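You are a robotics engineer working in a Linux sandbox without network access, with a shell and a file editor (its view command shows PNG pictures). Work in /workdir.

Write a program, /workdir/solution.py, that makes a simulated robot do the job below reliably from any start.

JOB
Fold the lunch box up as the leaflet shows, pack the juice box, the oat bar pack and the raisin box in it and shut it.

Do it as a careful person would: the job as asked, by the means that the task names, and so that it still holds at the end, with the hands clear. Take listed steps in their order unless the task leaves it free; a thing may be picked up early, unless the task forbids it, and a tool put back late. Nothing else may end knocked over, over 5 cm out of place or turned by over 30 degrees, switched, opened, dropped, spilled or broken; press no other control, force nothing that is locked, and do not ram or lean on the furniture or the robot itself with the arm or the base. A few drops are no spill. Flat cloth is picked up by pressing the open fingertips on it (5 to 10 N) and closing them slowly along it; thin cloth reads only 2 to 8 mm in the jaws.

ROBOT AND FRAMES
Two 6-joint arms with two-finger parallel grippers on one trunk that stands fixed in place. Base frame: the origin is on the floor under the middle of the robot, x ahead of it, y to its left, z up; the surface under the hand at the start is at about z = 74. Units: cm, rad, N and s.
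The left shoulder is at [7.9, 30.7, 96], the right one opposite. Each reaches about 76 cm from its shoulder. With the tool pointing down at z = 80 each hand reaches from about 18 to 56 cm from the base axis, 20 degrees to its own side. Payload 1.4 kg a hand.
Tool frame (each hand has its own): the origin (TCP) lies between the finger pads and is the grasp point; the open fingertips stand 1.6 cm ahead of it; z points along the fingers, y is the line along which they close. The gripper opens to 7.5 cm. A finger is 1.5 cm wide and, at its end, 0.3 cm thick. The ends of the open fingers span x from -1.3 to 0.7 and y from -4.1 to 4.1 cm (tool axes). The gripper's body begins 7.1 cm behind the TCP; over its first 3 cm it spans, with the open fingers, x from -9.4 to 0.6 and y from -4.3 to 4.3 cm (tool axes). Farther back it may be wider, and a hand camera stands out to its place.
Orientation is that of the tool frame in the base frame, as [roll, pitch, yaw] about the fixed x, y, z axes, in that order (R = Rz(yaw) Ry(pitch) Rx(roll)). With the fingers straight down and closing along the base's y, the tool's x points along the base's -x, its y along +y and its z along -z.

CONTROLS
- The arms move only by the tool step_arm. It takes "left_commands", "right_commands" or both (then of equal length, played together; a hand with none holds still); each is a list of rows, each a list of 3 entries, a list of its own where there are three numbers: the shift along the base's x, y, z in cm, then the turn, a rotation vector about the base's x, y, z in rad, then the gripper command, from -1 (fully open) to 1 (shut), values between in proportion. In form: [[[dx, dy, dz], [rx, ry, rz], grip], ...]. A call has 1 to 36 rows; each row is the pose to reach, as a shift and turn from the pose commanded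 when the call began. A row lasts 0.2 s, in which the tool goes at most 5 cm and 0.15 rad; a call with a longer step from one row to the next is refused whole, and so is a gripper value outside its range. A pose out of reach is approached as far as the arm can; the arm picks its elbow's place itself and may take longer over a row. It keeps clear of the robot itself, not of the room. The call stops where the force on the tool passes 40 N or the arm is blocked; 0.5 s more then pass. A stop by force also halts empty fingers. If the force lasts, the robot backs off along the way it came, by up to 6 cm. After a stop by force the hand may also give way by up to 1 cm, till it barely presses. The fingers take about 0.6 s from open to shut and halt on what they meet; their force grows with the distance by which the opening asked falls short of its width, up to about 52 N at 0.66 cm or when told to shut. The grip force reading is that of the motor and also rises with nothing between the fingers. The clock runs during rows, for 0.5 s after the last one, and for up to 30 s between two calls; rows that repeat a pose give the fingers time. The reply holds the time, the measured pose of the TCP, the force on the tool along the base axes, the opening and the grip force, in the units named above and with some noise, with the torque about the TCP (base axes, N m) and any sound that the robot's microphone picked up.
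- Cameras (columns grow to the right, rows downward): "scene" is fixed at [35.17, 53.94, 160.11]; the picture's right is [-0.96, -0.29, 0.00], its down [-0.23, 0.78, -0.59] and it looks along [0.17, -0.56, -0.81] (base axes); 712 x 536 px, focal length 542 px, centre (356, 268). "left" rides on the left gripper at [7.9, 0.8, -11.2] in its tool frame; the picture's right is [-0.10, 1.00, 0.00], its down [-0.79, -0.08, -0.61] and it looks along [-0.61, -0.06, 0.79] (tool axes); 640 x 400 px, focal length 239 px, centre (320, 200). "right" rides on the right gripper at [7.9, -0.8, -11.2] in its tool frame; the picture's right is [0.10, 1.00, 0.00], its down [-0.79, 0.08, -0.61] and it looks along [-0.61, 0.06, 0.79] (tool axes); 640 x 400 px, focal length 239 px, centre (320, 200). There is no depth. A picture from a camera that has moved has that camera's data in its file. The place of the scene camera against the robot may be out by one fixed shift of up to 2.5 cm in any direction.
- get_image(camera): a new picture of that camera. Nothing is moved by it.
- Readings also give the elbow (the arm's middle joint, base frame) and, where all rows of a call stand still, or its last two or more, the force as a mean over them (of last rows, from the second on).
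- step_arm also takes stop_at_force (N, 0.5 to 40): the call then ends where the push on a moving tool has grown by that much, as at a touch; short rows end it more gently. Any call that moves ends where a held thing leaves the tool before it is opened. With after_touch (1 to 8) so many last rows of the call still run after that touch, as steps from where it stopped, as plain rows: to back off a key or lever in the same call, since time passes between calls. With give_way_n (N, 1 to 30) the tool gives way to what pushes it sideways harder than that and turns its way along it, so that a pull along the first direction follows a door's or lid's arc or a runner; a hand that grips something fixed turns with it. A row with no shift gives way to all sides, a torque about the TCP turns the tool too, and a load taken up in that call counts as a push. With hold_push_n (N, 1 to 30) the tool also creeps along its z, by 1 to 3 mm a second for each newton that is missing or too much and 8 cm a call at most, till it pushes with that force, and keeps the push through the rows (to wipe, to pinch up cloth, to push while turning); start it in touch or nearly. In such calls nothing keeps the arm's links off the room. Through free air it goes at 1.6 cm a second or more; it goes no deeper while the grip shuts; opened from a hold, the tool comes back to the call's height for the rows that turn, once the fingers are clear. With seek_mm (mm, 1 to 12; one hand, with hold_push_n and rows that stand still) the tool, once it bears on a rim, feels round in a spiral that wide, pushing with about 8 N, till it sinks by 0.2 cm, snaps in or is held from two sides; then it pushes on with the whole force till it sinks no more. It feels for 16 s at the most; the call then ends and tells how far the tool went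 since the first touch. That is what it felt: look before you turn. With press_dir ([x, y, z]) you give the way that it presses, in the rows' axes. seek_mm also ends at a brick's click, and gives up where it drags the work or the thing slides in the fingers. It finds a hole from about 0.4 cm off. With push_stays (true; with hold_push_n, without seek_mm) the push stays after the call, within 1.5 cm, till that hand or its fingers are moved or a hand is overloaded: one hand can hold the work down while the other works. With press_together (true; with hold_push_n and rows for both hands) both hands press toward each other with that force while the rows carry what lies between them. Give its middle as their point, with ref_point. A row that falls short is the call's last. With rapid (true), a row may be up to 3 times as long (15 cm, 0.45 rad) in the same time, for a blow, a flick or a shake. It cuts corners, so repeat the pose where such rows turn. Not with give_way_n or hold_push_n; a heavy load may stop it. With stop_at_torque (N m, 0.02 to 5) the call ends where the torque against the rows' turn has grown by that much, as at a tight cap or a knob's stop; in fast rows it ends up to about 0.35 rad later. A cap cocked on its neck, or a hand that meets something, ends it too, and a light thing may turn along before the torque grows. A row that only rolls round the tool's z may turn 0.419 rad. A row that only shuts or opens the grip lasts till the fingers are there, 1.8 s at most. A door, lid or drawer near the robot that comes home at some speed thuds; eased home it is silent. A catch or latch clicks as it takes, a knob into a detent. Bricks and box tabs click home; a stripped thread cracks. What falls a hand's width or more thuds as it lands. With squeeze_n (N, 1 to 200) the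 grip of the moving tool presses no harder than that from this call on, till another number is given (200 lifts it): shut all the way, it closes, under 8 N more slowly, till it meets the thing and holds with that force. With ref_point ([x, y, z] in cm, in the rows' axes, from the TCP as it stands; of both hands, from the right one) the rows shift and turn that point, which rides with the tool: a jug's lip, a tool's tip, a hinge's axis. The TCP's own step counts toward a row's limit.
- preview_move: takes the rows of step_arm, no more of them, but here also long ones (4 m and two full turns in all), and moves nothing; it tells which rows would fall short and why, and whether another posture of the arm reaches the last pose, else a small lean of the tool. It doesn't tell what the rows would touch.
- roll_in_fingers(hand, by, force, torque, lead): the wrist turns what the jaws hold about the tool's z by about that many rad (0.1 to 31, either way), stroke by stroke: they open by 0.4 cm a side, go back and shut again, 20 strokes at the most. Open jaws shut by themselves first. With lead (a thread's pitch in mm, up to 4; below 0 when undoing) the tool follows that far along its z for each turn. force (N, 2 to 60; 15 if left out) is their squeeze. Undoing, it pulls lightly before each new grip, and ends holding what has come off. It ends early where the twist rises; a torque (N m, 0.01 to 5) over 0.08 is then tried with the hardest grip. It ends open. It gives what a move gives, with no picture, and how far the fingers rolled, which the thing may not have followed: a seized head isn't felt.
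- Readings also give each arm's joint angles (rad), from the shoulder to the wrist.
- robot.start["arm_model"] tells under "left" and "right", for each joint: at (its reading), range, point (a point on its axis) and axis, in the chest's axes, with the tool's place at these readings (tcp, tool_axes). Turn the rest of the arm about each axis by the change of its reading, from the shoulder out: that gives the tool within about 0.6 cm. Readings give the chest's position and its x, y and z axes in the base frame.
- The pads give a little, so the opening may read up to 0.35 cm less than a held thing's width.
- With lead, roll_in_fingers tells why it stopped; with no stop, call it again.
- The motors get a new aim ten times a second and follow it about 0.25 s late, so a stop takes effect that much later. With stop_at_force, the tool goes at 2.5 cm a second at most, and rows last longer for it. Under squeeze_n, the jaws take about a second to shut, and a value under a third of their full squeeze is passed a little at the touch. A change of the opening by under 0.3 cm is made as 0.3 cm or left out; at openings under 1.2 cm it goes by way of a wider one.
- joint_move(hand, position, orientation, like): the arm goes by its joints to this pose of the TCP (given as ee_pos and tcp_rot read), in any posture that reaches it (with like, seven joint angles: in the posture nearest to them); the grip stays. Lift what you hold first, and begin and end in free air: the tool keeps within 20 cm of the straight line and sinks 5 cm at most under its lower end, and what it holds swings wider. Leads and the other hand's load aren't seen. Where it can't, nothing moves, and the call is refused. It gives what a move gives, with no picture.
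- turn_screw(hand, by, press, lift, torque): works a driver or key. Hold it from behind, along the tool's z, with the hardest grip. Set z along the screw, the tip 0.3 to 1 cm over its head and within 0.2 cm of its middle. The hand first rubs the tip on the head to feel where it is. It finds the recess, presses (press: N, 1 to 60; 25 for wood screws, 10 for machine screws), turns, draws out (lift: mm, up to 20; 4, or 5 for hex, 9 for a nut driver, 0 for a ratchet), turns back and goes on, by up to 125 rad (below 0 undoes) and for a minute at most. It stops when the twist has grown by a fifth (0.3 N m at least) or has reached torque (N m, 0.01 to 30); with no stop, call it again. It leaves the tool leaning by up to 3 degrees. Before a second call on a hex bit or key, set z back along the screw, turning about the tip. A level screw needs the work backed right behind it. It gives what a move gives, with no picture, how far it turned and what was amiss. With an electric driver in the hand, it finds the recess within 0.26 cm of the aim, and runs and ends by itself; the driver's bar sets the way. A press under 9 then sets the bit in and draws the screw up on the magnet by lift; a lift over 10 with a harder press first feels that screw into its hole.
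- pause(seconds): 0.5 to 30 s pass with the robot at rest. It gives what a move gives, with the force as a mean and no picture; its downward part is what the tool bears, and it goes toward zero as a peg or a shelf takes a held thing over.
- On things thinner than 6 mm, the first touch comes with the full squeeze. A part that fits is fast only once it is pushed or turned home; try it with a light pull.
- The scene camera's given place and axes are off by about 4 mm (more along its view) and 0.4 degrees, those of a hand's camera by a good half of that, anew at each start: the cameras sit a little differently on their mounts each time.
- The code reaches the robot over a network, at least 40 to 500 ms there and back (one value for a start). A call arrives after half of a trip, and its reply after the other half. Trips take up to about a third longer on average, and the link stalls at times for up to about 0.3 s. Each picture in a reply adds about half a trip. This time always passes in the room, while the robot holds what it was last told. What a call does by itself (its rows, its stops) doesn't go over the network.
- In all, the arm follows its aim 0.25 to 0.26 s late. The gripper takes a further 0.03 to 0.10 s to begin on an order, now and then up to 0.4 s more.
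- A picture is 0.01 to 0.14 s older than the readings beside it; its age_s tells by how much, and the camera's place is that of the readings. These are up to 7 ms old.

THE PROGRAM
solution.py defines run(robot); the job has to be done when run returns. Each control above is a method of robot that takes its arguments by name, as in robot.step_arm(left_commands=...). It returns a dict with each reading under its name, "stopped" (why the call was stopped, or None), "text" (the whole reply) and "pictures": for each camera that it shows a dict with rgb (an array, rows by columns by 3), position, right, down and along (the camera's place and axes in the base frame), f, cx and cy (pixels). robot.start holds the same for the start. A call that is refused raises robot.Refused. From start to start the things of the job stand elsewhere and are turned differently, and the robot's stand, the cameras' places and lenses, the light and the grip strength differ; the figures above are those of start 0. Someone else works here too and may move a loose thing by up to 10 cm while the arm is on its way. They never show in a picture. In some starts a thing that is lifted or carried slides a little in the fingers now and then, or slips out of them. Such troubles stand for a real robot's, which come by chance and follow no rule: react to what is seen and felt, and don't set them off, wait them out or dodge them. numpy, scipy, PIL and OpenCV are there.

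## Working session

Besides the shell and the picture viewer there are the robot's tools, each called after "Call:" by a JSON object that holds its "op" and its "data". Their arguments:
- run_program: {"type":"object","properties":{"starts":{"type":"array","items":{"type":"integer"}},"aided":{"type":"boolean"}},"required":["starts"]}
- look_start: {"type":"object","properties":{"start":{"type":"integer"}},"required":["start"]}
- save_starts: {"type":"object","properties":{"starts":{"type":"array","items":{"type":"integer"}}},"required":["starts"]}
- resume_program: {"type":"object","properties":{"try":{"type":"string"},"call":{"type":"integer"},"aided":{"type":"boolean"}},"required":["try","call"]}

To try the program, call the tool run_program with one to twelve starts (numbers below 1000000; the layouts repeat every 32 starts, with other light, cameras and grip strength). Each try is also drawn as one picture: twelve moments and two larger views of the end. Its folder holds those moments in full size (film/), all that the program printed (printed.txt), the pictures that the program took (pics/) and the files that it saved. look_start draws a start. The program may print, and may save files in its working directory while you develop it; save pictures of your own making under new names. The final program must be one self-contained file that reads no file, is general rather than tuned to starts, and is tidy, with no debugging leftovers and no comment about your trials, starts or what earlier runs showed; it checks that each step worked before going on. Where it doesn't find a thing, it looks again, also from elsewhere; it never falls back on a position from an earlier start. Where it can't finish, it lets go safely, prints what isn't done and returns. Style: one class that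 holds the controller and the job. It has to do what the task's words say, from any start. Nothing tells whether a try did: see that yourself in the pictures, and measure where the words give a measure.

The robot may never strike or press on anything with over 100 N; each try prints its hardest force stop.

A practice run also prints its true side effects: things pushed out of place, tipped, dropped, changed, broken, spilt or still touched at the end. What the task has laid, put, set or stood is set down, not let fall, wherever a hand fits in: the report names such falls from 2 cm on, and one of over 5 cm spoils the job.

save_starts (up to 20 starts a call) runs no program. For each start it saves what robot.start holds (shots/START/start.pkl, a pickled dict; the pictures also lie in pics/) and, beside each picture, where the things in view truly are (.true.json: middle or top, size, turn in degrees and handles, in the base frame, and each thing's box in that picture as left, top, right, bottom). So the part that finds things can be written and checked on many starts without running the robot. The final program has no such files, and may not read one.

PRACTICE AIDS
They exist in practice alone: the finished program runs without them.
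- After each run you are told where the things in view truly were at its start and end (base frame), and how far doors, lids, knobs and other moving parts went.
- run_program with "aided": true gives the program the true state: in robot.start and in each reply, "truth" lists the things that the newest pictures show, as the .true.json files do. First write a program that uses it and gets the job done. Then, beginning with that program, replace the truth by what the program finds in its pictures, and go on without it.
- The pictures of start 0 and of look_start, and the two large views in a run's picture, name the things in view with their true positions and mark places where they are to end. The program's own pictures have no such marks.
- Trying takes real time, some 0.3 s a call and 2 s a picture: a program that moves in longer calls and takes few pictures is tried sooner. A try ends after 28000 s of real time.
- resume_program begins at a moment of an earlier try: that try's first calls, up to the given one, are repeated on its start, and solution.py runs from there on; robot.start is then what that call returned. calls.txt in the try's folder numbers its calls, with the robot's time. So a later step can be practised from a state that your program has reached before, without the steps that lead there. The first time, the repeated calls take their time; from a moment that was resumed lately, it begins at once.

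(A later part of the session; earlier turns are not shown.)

View /workdir/dev/scenes0.png

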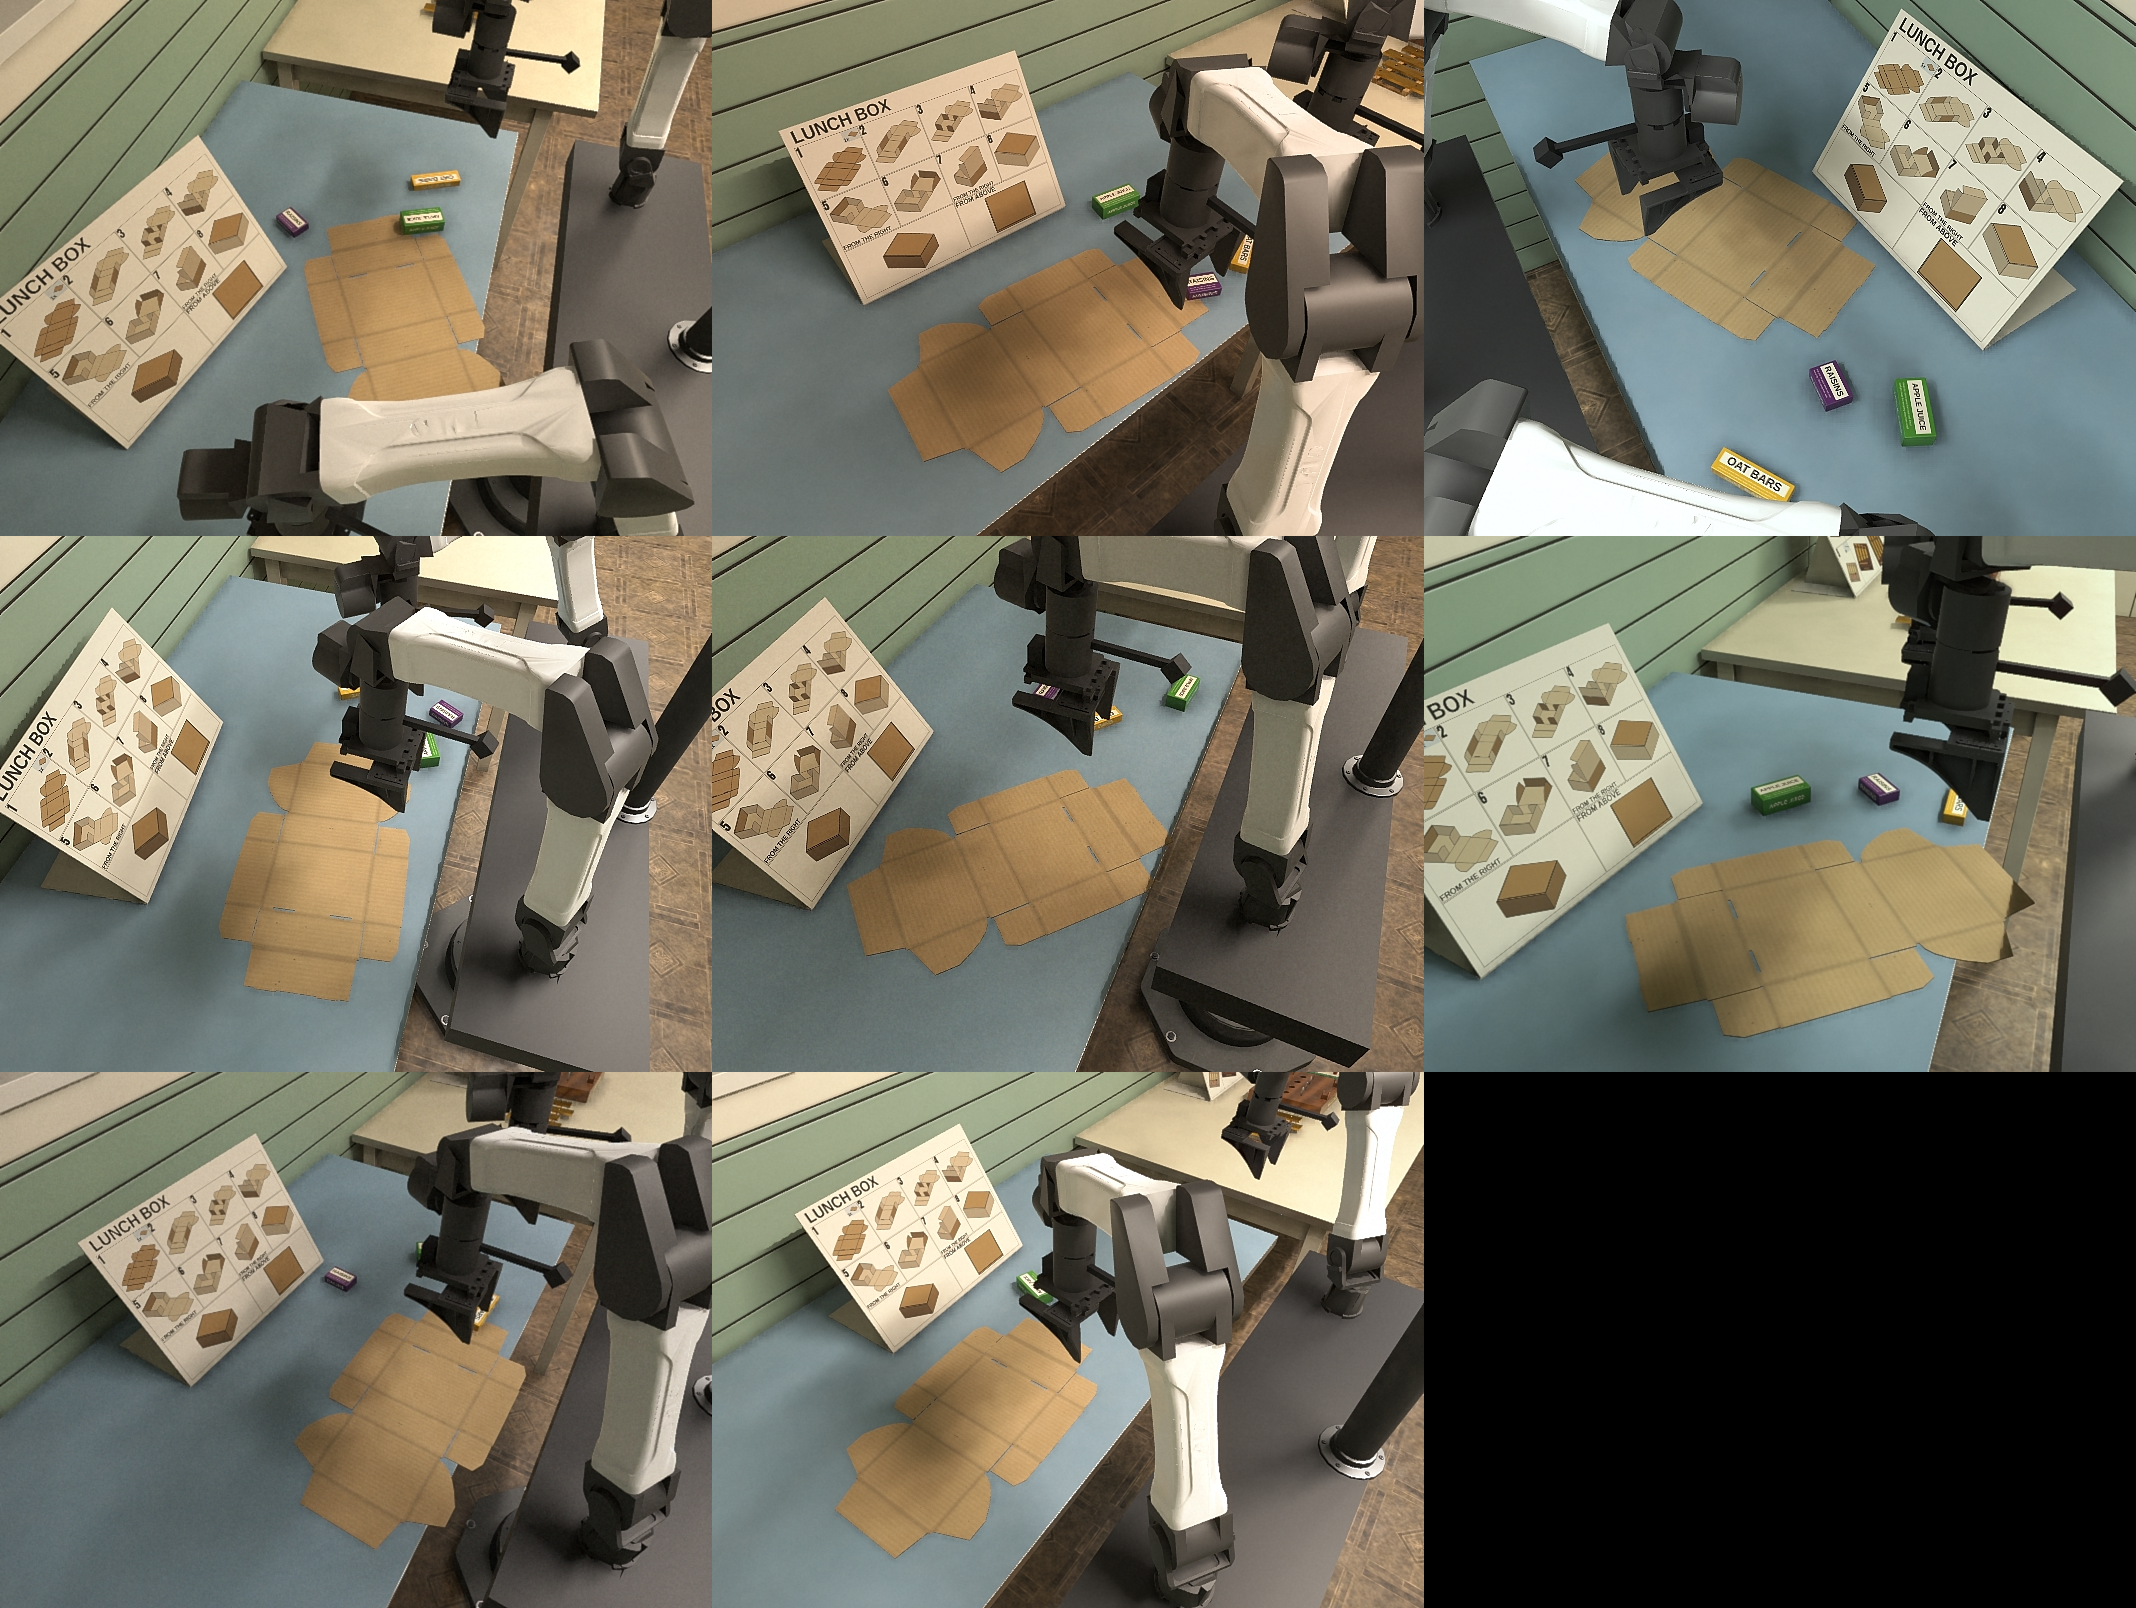

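View /workdir/dev/scenes1.png

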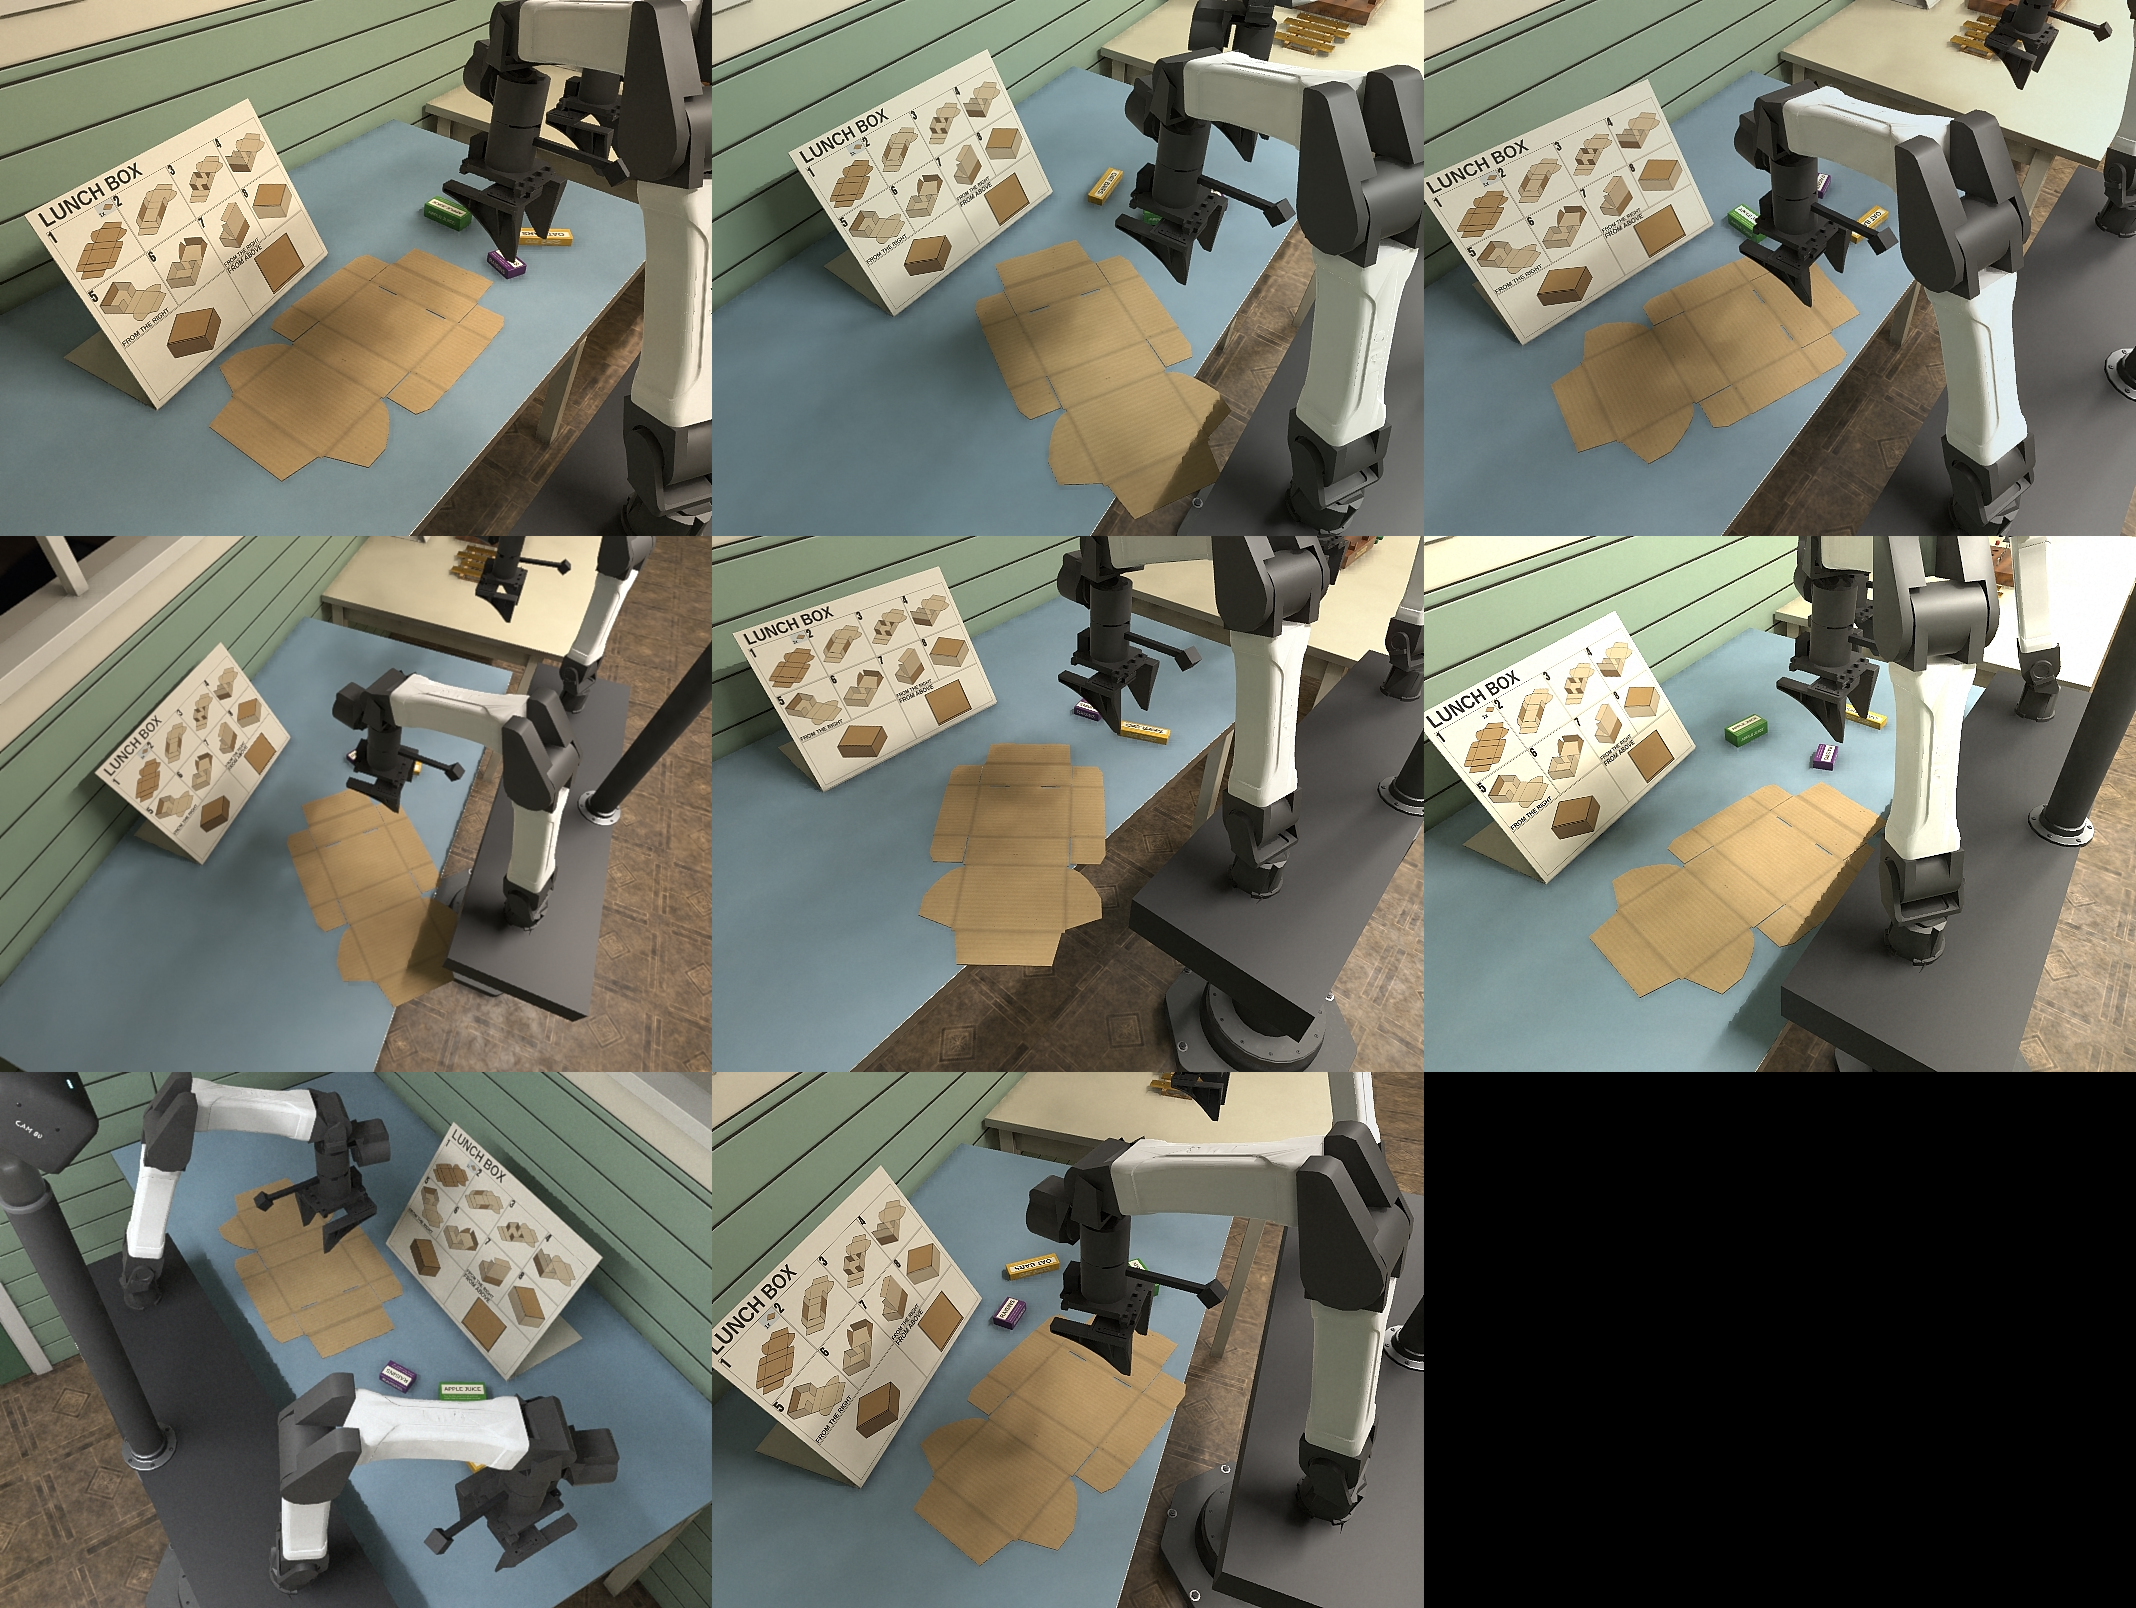

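View /workdir/dev/scenes2.png

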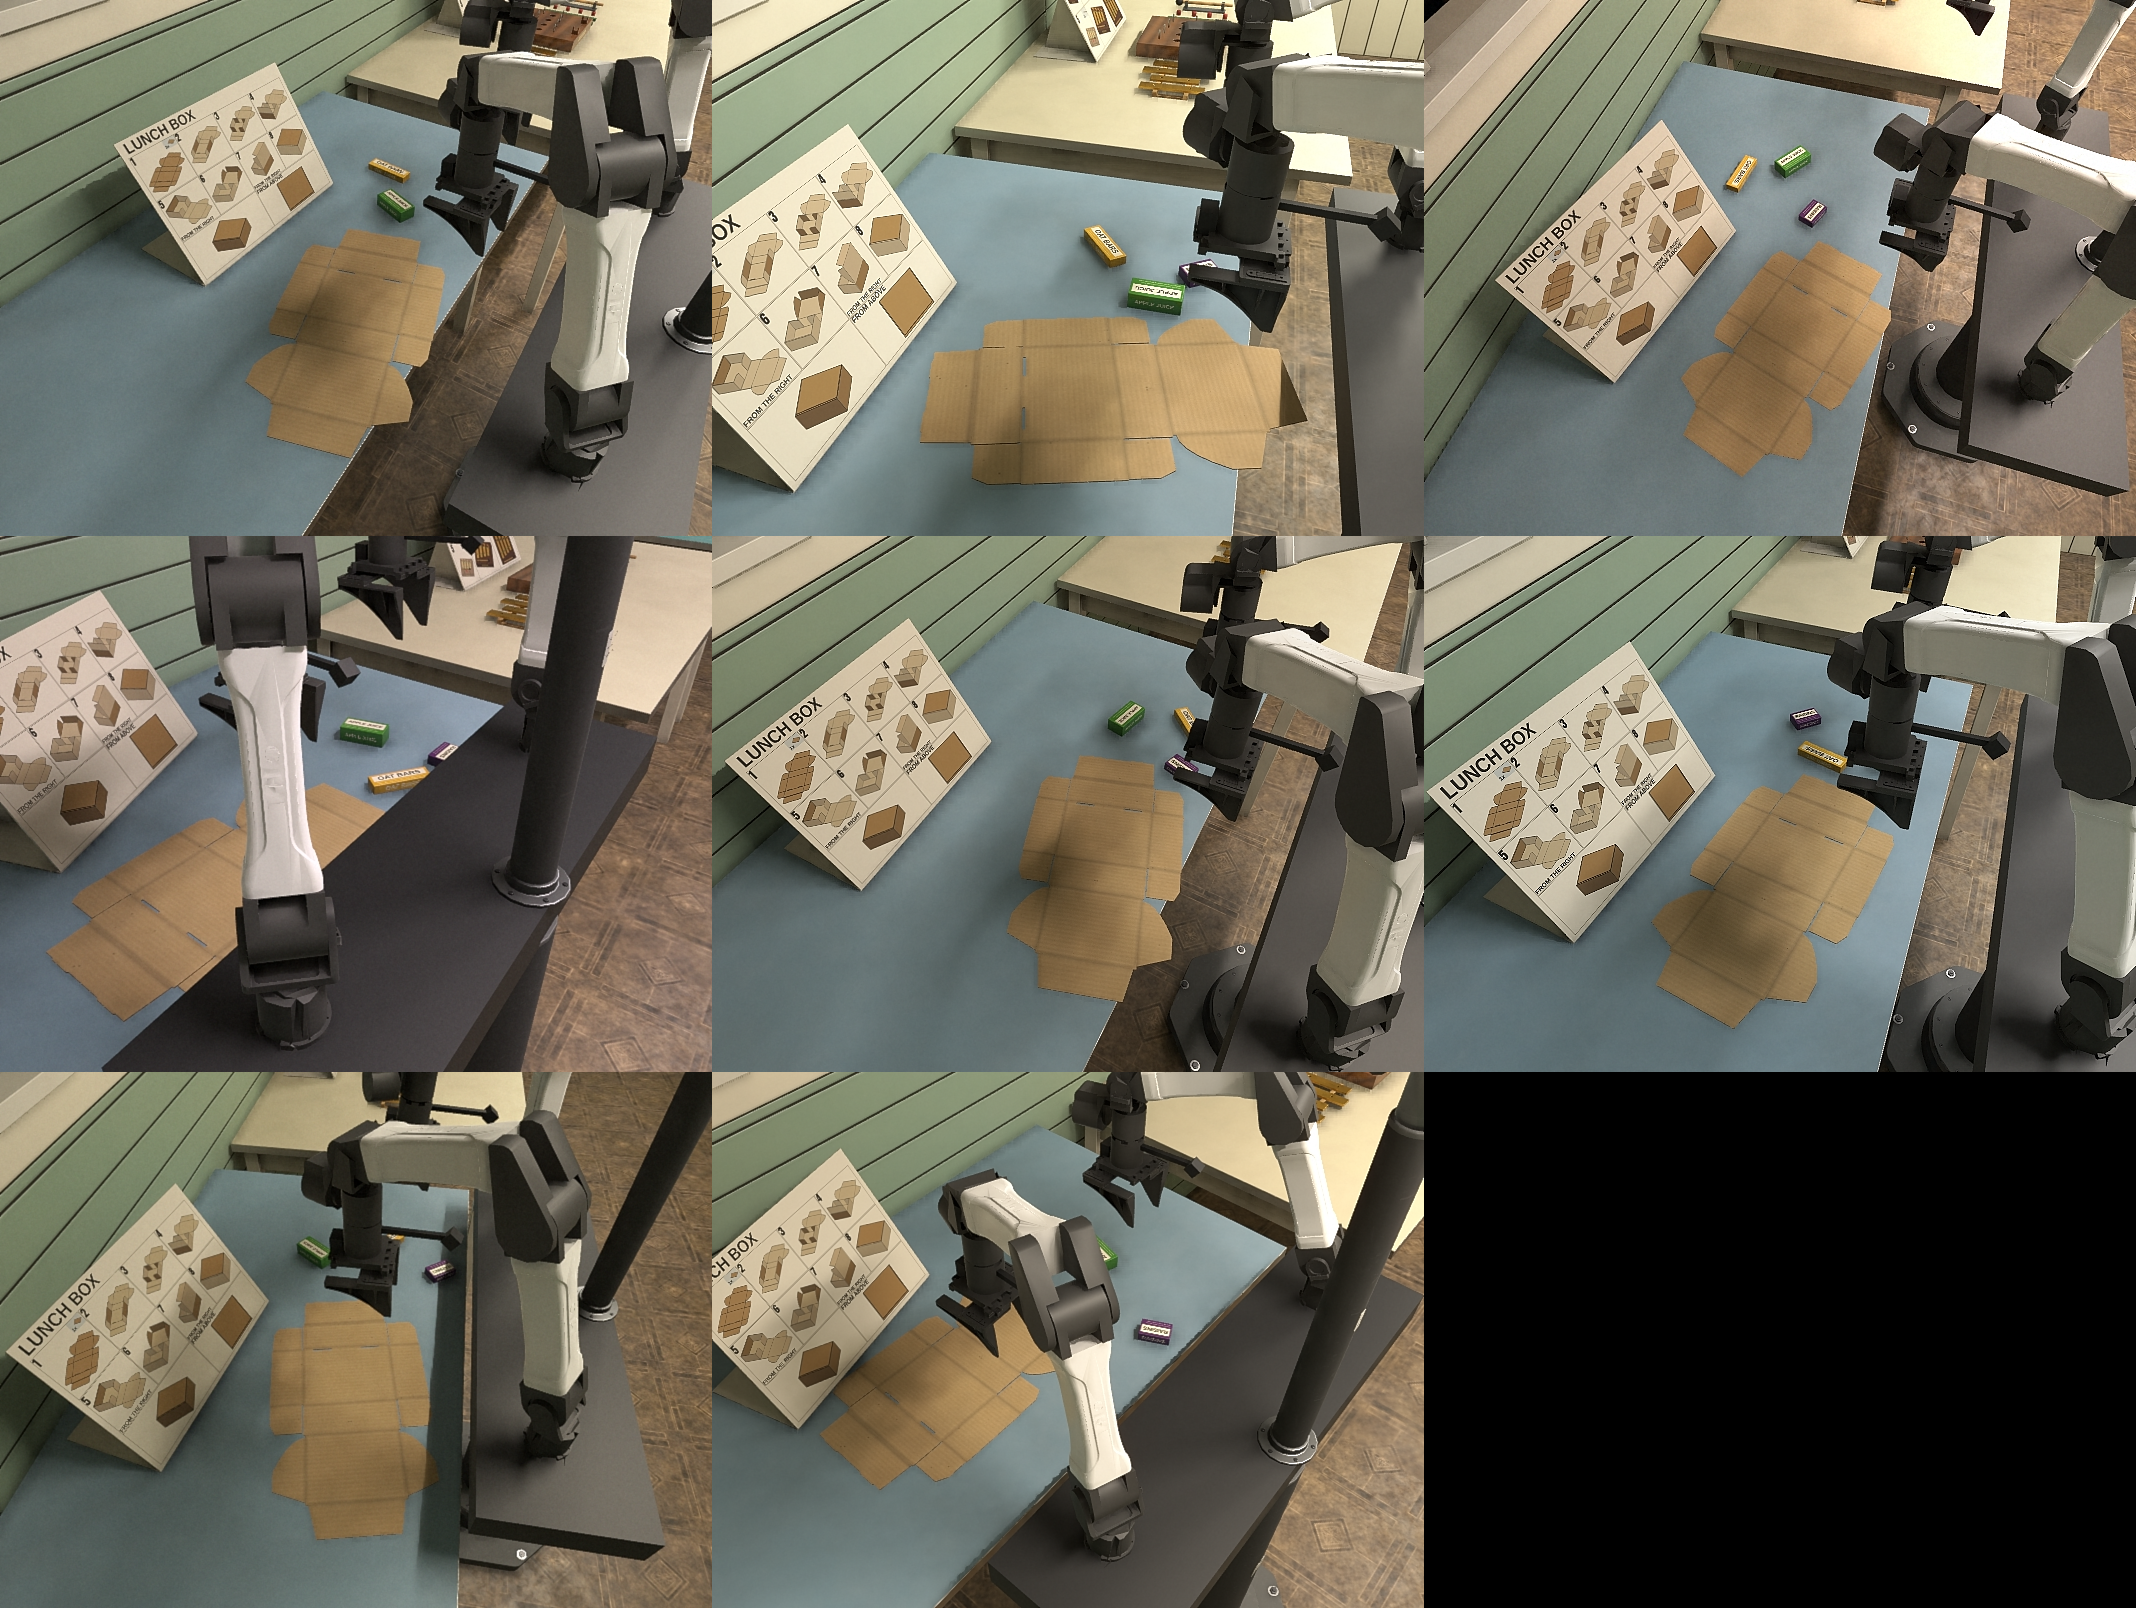

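View /workdir/dev/scenes3.png

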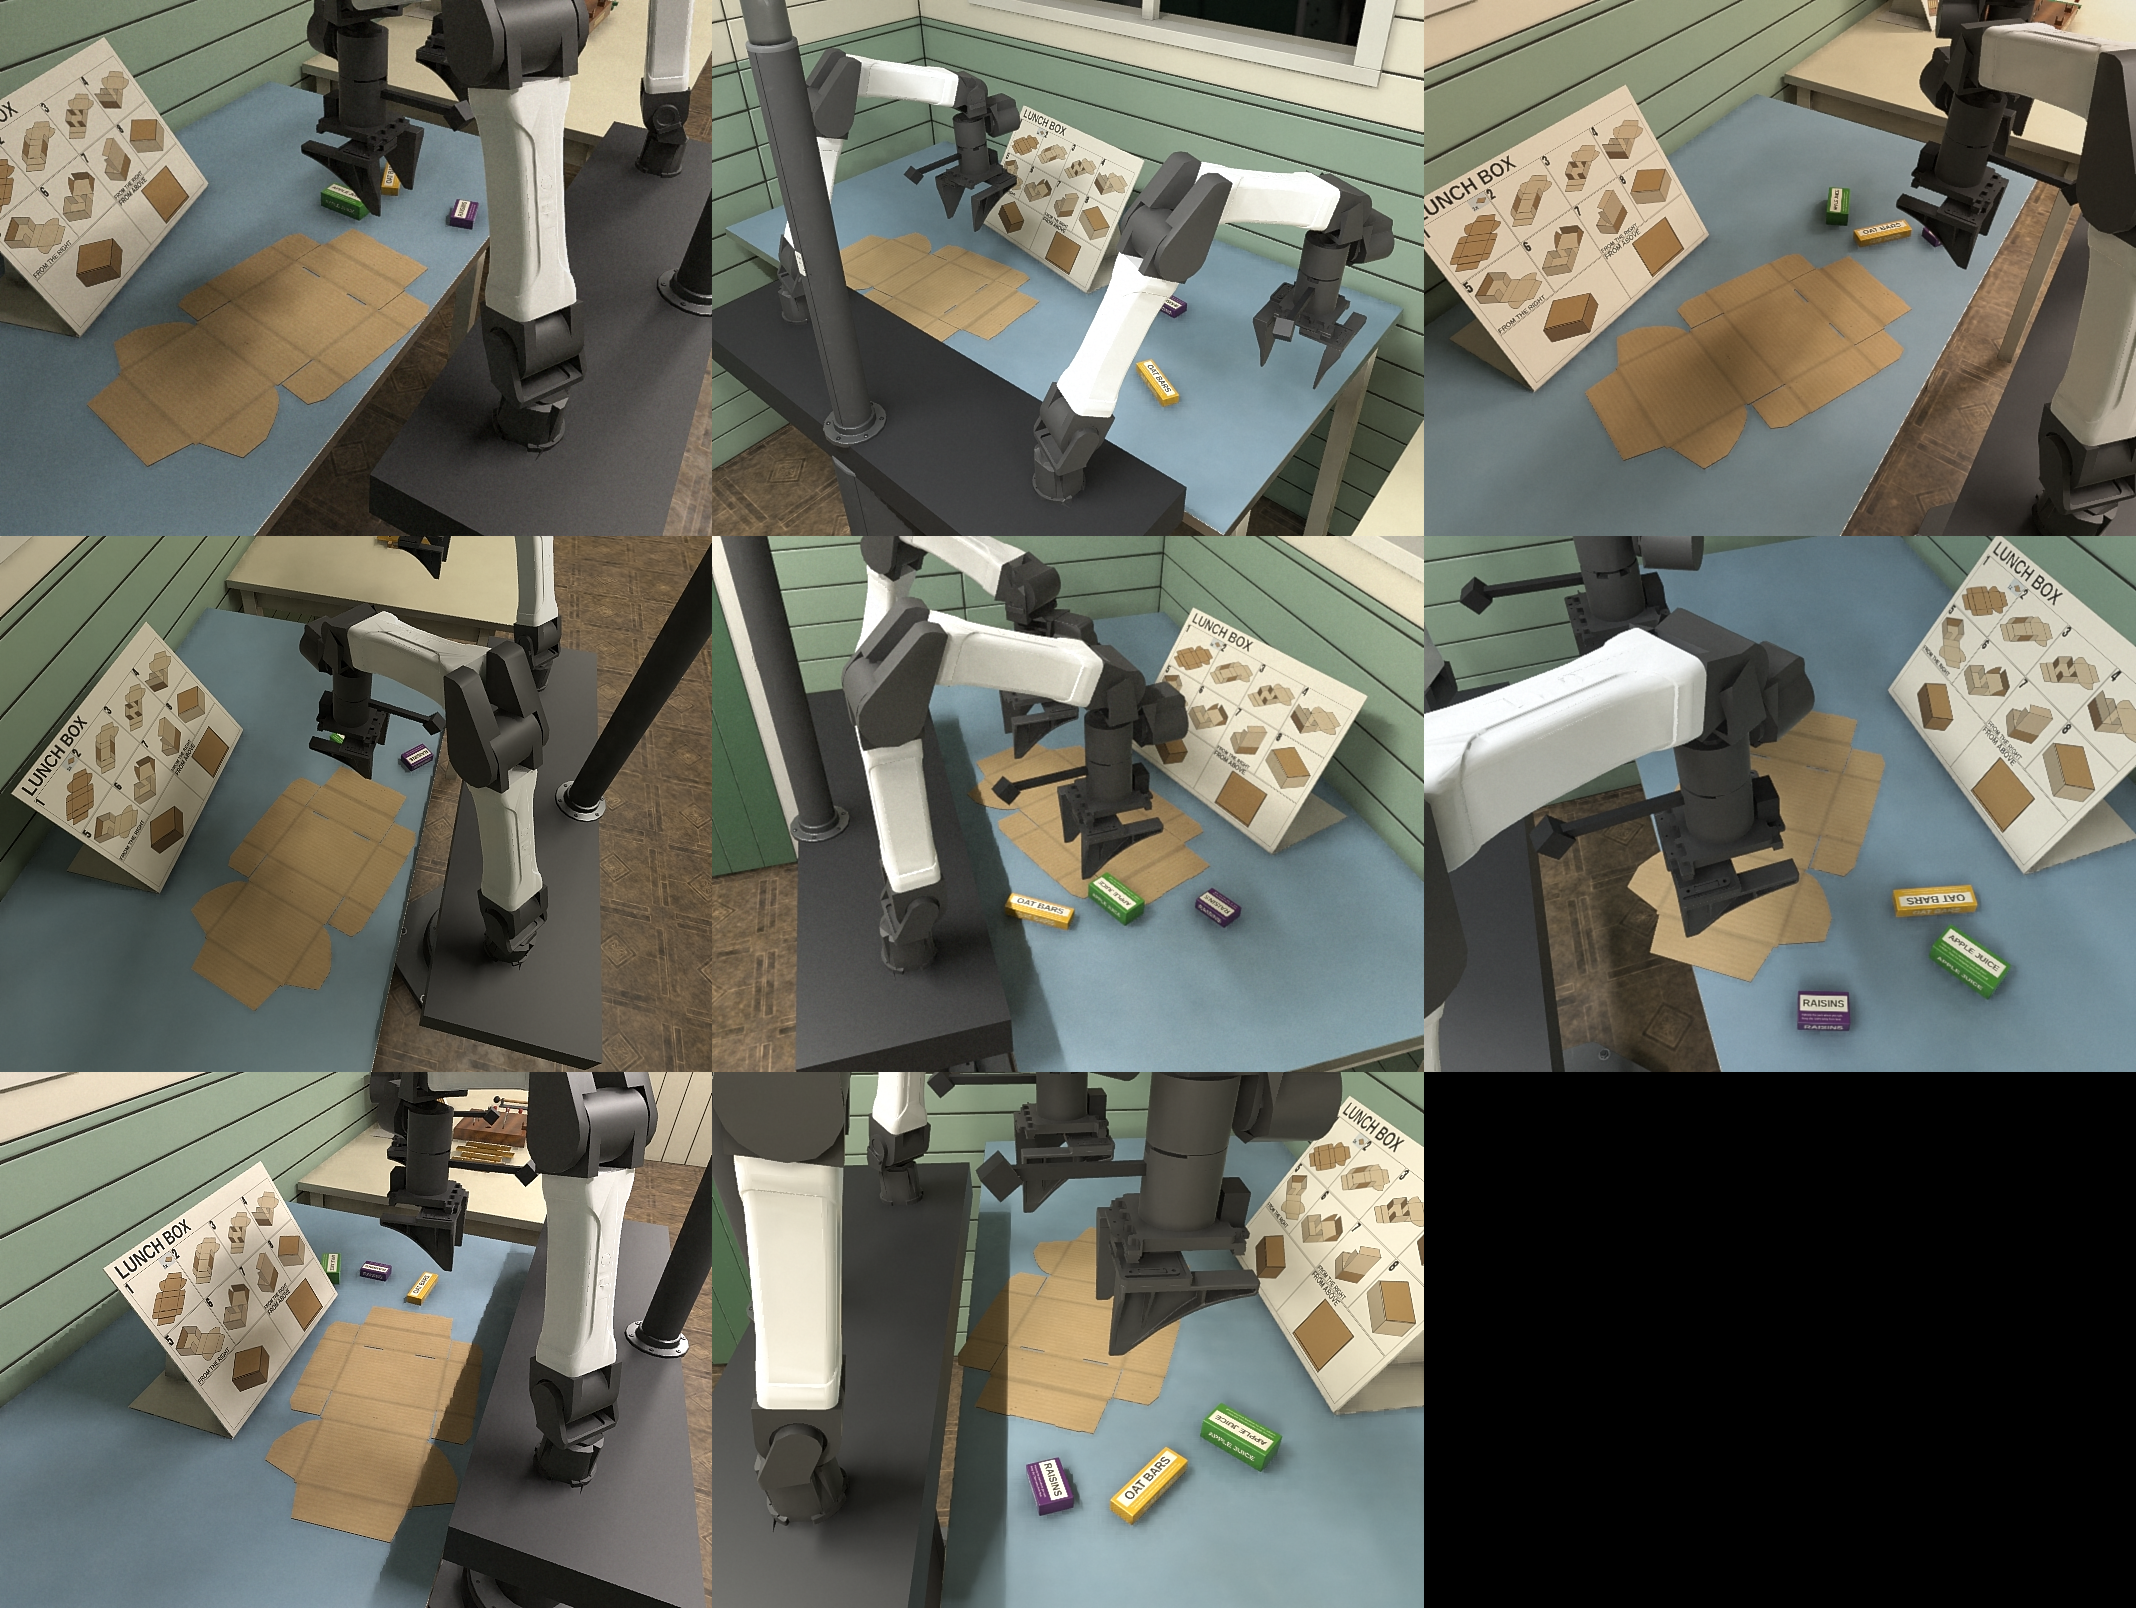

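```bash
cd /workdir; cat > solution.py <<'E'
import numpy as np, time
from scipy.spatial.transform import Rotation as Rot
from PIL import Image
def run(robot):
    print([a for a in dir(robot) if not a.startswith('__')])
    def look(hand, campos, target, name):
        along=np.array(target,float)-campos; along/=np.linalg.norm(along)
        # tool with y along base y approx
        y=np.cross([0,0,1.0],along); y/=np.linalg.norm(y)
        d=np.cross(along,y)
        s=1 if hand=='left' else -1
        C=np.array([[-0.10*s,1,0],[-0.79,-0.08*s,-0.61],[-0.61,-0.06*s,0.79]]).T
        R=np.array([y,d,along]).T@np.linalg.inv(C)
        R=Rot.from_matrix(R)
        p=np.array(campos)-R.apply([7.9,0.8*s,-11.2])
        print('goal',p,R.as_euler('xyz'))
        try:
            r=robot.joint_move(hand=hand,position=p.tolist(),orientation=R.as_euler('xyz').tolist())
            print(r['text'])
        except robot.Refused as e:
            print('refused',e); return
        r=robot.get_image(camera=hand)
        print(r.keys(), r['text'])
        Image.fromarray(r['pictures'][hand]['rgb']).save(name)
    look('left',np.array([50,15,108.]),[72,15,86],'leaf1.png')
    look('left',np.array([56,22,106.]),[74,22,88],'leaf2.png')
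    look('left',np.array([56,8,106.]),[74,8,88],'leaf3.png')
    t=time.time()
    r=robot.step_arm(left_commands=[[[-2,0,0],[0,0,0],-1]])
    print(time.time()-t, r.keys(), r['text'], r['pictures'].keys())
    r=robot.preview_move(left_commands=[[[40,0,0],[0,0,0],-1]])
    print(r)
    r=robot.pause(seconds=0.5)
    print(r)
E
```

```text
(no output)
```

Call:
{"op": "run_program", "data": {"starts": [6]}}

```text
start 6: the program ran to its end; ended at 3 s after 6 calls; force stops 0; side effects: none; picture: runs/003_start6/film.png
truly, at the start (base frame, cm): lunch box middle [37.6, 10.2, 74.1], turned -1.0 degrees; juice box middle [51.6, -23.3, 75.5], turned -148.0 degrees; lunch box inside top [37.6, 10.3, 74.2], turned -1.0 degrees; oat bar pack middle [35.7, -11.0, 75.0], turned 86.0 degrees; raisin box middle [65.8, -5.1, 75.0], turned 175.0 degrees; lunch box left side middle [25.9, 10.5, 74.1], turned to -0.0 degrees (shut 90.0, open 0.0); lunch box left back ear middle [26.1, 19.9, 74.1], turned to 0.0 degrees (shut 90.0, open 0.0); lunch box back wall middle [37.8, 20.0, 74.1], turned to -0.0 degrees (shut 90.0, open 0.0); lunch box left front ear middle [25.7, 1.1, 74.1], turned to -0.0 degrees (shut 90.0, open 0.0); lunch box front wall middle [37.4, 0.4, 74.1], turned to -0.0 degrees (shut 90.0, open 0.0); lunch box wall top middle [37.3, -2.9, 74.1], turned to -0.0 degrees (shut 90.0, open 0.0); lunch box right side middle [49.3, 10.0, 74.1], turned to -0.0 degrees (shut 90.0, open 0.0); lunch box inner wall middle [37.2, -6.2, 74.1], turned to -0.0 degrees (shut 90.0, open 0.0); lunch box left lid wing middle [27.4, 30.1, 74.1], turned to 0.0 degrees (shut 90.0, open 0.0); lunch box lid middle [38.0, 29.5, 74.1], turned to -0.0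 degrees (shut 90.0, open 0.0); lunch box right back ear middle [49.5, 19.4, 74.1], turned to 0.0 degrees (shut 90.0, open 0.0)
truly, at the end (base frame, cm): lunch box middle [37.6, 10.2, 74.1], turned -1.0 degrees; juice box middle [51.6, -23.3, 75.5], turned -148.0 degrees; lunch box inside top [37.6, 10.3, 74.2], turned -1.0 degrees; oat bar pack middle [35.7, -11.0, 75.0], turned 86.0 degrees; raisin box middle [65.8, -5.1, 75.0], turned 175.0 degrees; lunch box left side middle [25.9, 10.5, 74.1], turned to -0.0 degrees (shut 90.0, open 0.0); lunch box left back ear middle [26.1, 19.9, 74.1], turned to 0.0 degrees (shut 90.0, open 0.0); lunch box left front ear middle [25.7, 1.1, 74.1], turned to -0.0 degrees (shut 90.0, open 0.0); lunch box back wall middle [37.8, 20.0, 74.1], turned to -0.0 degrees (shut 90.0, open 0.0); lunch box front wall middle [37.4, 0.4, 74.1], turned to -0.0 degrees (shut 90.0, open 0.0); lunch box wall top middle [37.3, -2.9, 74.1], turned to -0.0 degrees (shut 90.0, open 0.0); lunch box left lid wing middle [27.4, 30.1, 74.1], turned to 0.0 degrees (shut 90.0, open 0.0); lunch box inner wall middle [37.2, -6.2, 74.1], turned to -0.0 degrees (shut 90.0, open 0.0); lunch box lid middle [38.0, 29.5, 74.1], turned to -0.0 degrees (shut 90.0, open 0.0); lunch box right side middle [49.3, 10.0, 74.1], turned to -0.0 degrees (shut 90.0, open 0.0); lunch box right back ear middle [49.5, 19.4, 74.1], turned to 0.0 degrees (shut 90.0, open 0.0)
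truly, parts that move: lunch box left side turns from 90 (shut) to 0 (open) degrees: -0 at the start, -0 to -0 on the way, -0 at the end; lunch box left back ear turns from 90 (shut) to 0 (open) degrees: 0 at the start, 0 to 0 on the way, 0 at the end; lunch box back wall turns from 90 (shut) to 0 (open) degrees: -0 at the start, -0 to -0 on the way, -0 at the end; lunch box left front ear turns from 90 (shut) to 0 (open) degrees: -0 at the start, -0 to -0 on the way, -0 at the end; lunch box front wall turns from 90 (shut) to 0 (open) degrees: -0 at the start, -0 to -0 on the way, -0 at the end; lunch box wall top turns from 90 (shut) to 0 (open) degrees: -0 at the start, -0 to -0 on the way, -0 at the end; lunch box right side turns from 90 (shut) to 0 (open) degrees: -0 at the start, -0 to -0 on the way, -0 at the end; lunch box inner wall turns from 90 (shut) to 0 (open) degrees: -0 at the start, -0 to -0 on the way, -0 at the end
 0.004, -3.14]
right_wrist_force: [1.0, 0.2, 0.2]
right_wrist_torque: [0.0, -0.06, 0.01]
right_gripper_width: 7.49
right_grasp_force: 0.2
right_joint angles: [0.538, 0.274, 0.0, 1.405, 1.456, 1.566, 0.536]
right_elbow: [13.89, -25.3, 121.43]
left joints allow a turn about the tool's z of: [2.793, -1.396]
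chest position: [-0.0, -0.02, 96.0]
chest axes: [[1.0, 0.0, 0.0], [0.0, 1.0, 0.0], [0.0, 0.0, 1.0]] dict_keys([])
{'stopped': None, 'text': 'left hand would fall short: row 1 (row 1: joint 4 at its end (1 is at the shoulder); short by 25.3 cm and 0.0 rad; no clear posture reaches the last pose from here)', 'left hand would fall short': 'row 1 (row 1: joint 4 at its end (1 is at the shoulder); short by 25.3 cm and 0.0 rad; no clear posture reaches the last pose from here)', 'pictures': {}}
{'stopped': None, 'text': 'time: 2.7\nleft_ee_pos: [29.39, 11.26, 95.02]\nleft_tcp_rot: [-3.142, -0.005, 3.138]\nleft_wrist_force: [1.9, 0.3, -0.1]\nleft_mean force: [1.57, -0.53, 0.56]\nleft_wrist_torque: [0.03, -0.02, -0.02]\nleft_gripper_width: 7.49\nleft_grasp_force: 0.0\nleft_joint angles: [0.592, 0.251, 0.0, 1.662, 1.234, 1.567, 0.588]\nleft_elbow: [13.08, 25.18, 121.59]\nright_ee_pos: [31.05, -12.36, 100.68]\nright_tcp_rot: [3.133, 0.004, -3.14]\nright_wrist_force: [0.2, 0.2, 0.0]\nright_mean force: [-0.22, 0.06, -0.02]\nright_wrist_torque: [-0.03, -0.02, 0.0]\nright_gripper_width: 7.49\nright_grasp_force: 0.1\nright_joint angles: [0.538, 0.274, 0.0, 1.405, 1.456, 1.566, 0.536]\nright_elbow: [13.89, -25.3, 121.43]\nchest position: [-0.0, -0.02, 96.0]\nchest axes: [[1.0, 0.0, 0.0], [0.0, 1.0, 0.0], [0.0, 0.0, 1.0]]', 'time': 2.7, 'left_ee_pos': [29.39, 11.26, 95.02], 'left_tcp_rot': [-3.142, -0.005, 3.138], 'left_wrist_force': [1.9, 0.3, -0.1], 'left_mean force': [1.57, -0.53, 0.56], 'left_wrist_torque': [0.03, -0.02, -0.02], 'left_gripper_width': 7.49, 'left_grasp_force': 0.0, 'left_joint angles': [0.592, 0.251, 0.0, 1.662, 1.234, 1.567, 0.588], 'left_elbow': [13.08, 25.18, 121.59], 'right_ee_pos': [31.05, -12.36, 100.68], 'right_tcp_rot': [3.133, 0.004, -3.14], 'right_wrist_force':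 [0.2, 0.2, 0.0], 'right_mean force': [-0.22, 0.06, -0.02], 'right_wrist_torque': [-0.03, -0.02, 0.0], 'right_gripper_width': 7.49, 'right_grasp_force': 0.1, 'right_joint angles': [0.538, 0.274, 0.0, 1.405, 1.456, 1.566, 0.536], 'right_elbow': [13.89, -25.3, 121.43], 'chest position': [-0.0, -0.02, 96.0], 'chest axes': [[1.0, 0.0, 0.0], [0.0, 1.0, 0.0], [0.0, 0.0, 1.0]], 'pictures': {}}
```

```bash
cd /workdir; ls -R runs | head -40; head -c 3000 runs/003_start6/printed.txt; cat runs/003_start6/calls.txt
```

```text
runs:
003_start6

runs/003_start6:
calls.txt
film
film.png
pics
printed.txt
solution.py

runs/003_start6/film:
00_0s.png
01_0s.png
02_0s.png
03_0s.png
04_0s.png
05_0s.png
06_3s.png
07_3s.png
08_3s.png
09_3s.png
10_3s.png
11_3s.png

runs/003_start6/pics:
000_left.json
000_left.png
000_right.json
000_right.png
000_scene.json
000_scene.png
['Refused', '_answer', '_n', 'start']
goal [59.30451722 14.98295559 97.90467094] [-3.12808833  0.12723076 -3.04101899]
refused it found no way there; nothing moved
goal [65.30451722 21.98295559 95.90467094] [-3.12808833  0.12723076 -3.04101899]
refused it found no way there; nothing moved
goal [65.30451722  7.98295559 95.90467094] [-3.12808833  0.12723076 -3.04101899]
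refused it found no way there; nothing moved
0.8013622760772705 dict_keys(['stopped', 'text', 'time', 'left_ee_pos', 'left_tcp_rot', 'left_wrist_force', 'left_wrist_torque', 'left_gripper_width', 'left_grasp_force', 'left_joint angles', 'left_elbow', 'right_ee_pos', 'right_tcp_rot', 'right_wrist_force', 'right_wrist_torque', 'right_gripper_width', 'right_grasp_force', 'right_joint angles', 'right_elbow', "left joints allow a turn about the tool's z of", 'chest position', 'chest axes', 'pictures']) time: 1.4
left_ee_pos: [29.39, 11.24, 95.04]
left_tcp_rot: [-3.142, -0.005, 3.138]
left_wrist_force: [3.0, -0.8, 0.6]
left_wrist_torque: [-0.02, 0.01, 0.0]
left_gripper_width: 7.49
left_grasp_force: 0.1
left_joint angles: [0.592, 0.251, 0.0, 1.662, 1.234, 1.569, 0.59]
left_elbow: [13.08, 25.18, 121.59]
right_ee_pos: [31.05, -12.35, 100.68]
right_tcp_rot: [3.133, 0.004, -3.14]
right_wrist_force: [1.0, 0.2, 0.2]
right_wrist_torque: [0.0, -0.06, 0.01]
right_gripper_width: 7.49
right_grasp_force: 0.2
right_joint angles: [0.538, 0.274, 0.0, 1.405, 1.456, 1.566, 0.536]
right_elbow: [13.89, -25.3, 121.43]
left joints allow a turn about the tool's z of: [2.793, -1.396]
chest position: [-0.0, -0.02, 96.0]
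chest axes: [[1.0, 0.0, 0.0], [0.0, 1.0, 0.0], [0.0, 0.0, 1.0]] dict_keys([])
{'stopped': None, 'text': 'left hand would fall short: row 1 (row 1: joint 4 at its end (1 is at the shoulder); short by 25.3 cm and 0.0 rad; no clear posture reaches the last pose from here)', 'left hand would fall short': 'row 1 (row 1: joint 4 at its end (1 is at the shoulder); short by 25.3 cm and 0.0 rad; no clear posture reaches the last pose from here)', 'pictures': {}}
{'stopped': None, 'text': 'time: 2.7\nleft_ee_pos: [29.39, 11.26, 95.02]\nleft_tcp_rot: [-3.142, -0.005, 3.138]\nleft_wrist_force: [1.9, 0.3, -0.1]\nleft_mean force: [1.57, -0.53, 0.56]\nleft_wrist_torque: [0.03, -0.02, -0.02]\nleft_gripper_width: 7.49\nleft_grasp_force: 0.0\nleft_joint angles: [0.592, 0.251, 0.0, 1.662, 1.234, 1.567, 0.588]\nleft_elbow: [13.08, 25.18, 121.59]\nright_ee_pos: [31.05, -12.36, 100.68]\nright_tcp_rot: [3.133, 0.004, -3.14]\nright_wrist_force: [0.2, 0.2, 0.0]\nright_mean force: [-0.22, 0.06, -0.02]\nright_wrist_torque: [-0.03, -0.02, 0.0]\nright_gripper_width: 7.49\nright_grasp_force: 0.1\nright_joint angles: [0.538, 0.274, 0.0, 1.405, 1.456, 1.566, 0.536]\nright_elbow: [13.89, -25.3, 121.43]\nchest position: [-0.0, -0.02, 96.0]\nchest axes: [[1.0, 0.0, 0.0], [0.0, 1.0, 0.0], [0.0, 0.0, 1.0]]', 'time': 2.7, 'left_ee_pos': [29.39, 11.26, 95.02], 'left_tcp_rot': [-3.142, -0.005, 3.138], 'left_wrist_force': [1.9, 0.3, -0.11 1.4 s step_arm
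2 1.5 s preview_move
3 2.7 s pause
```

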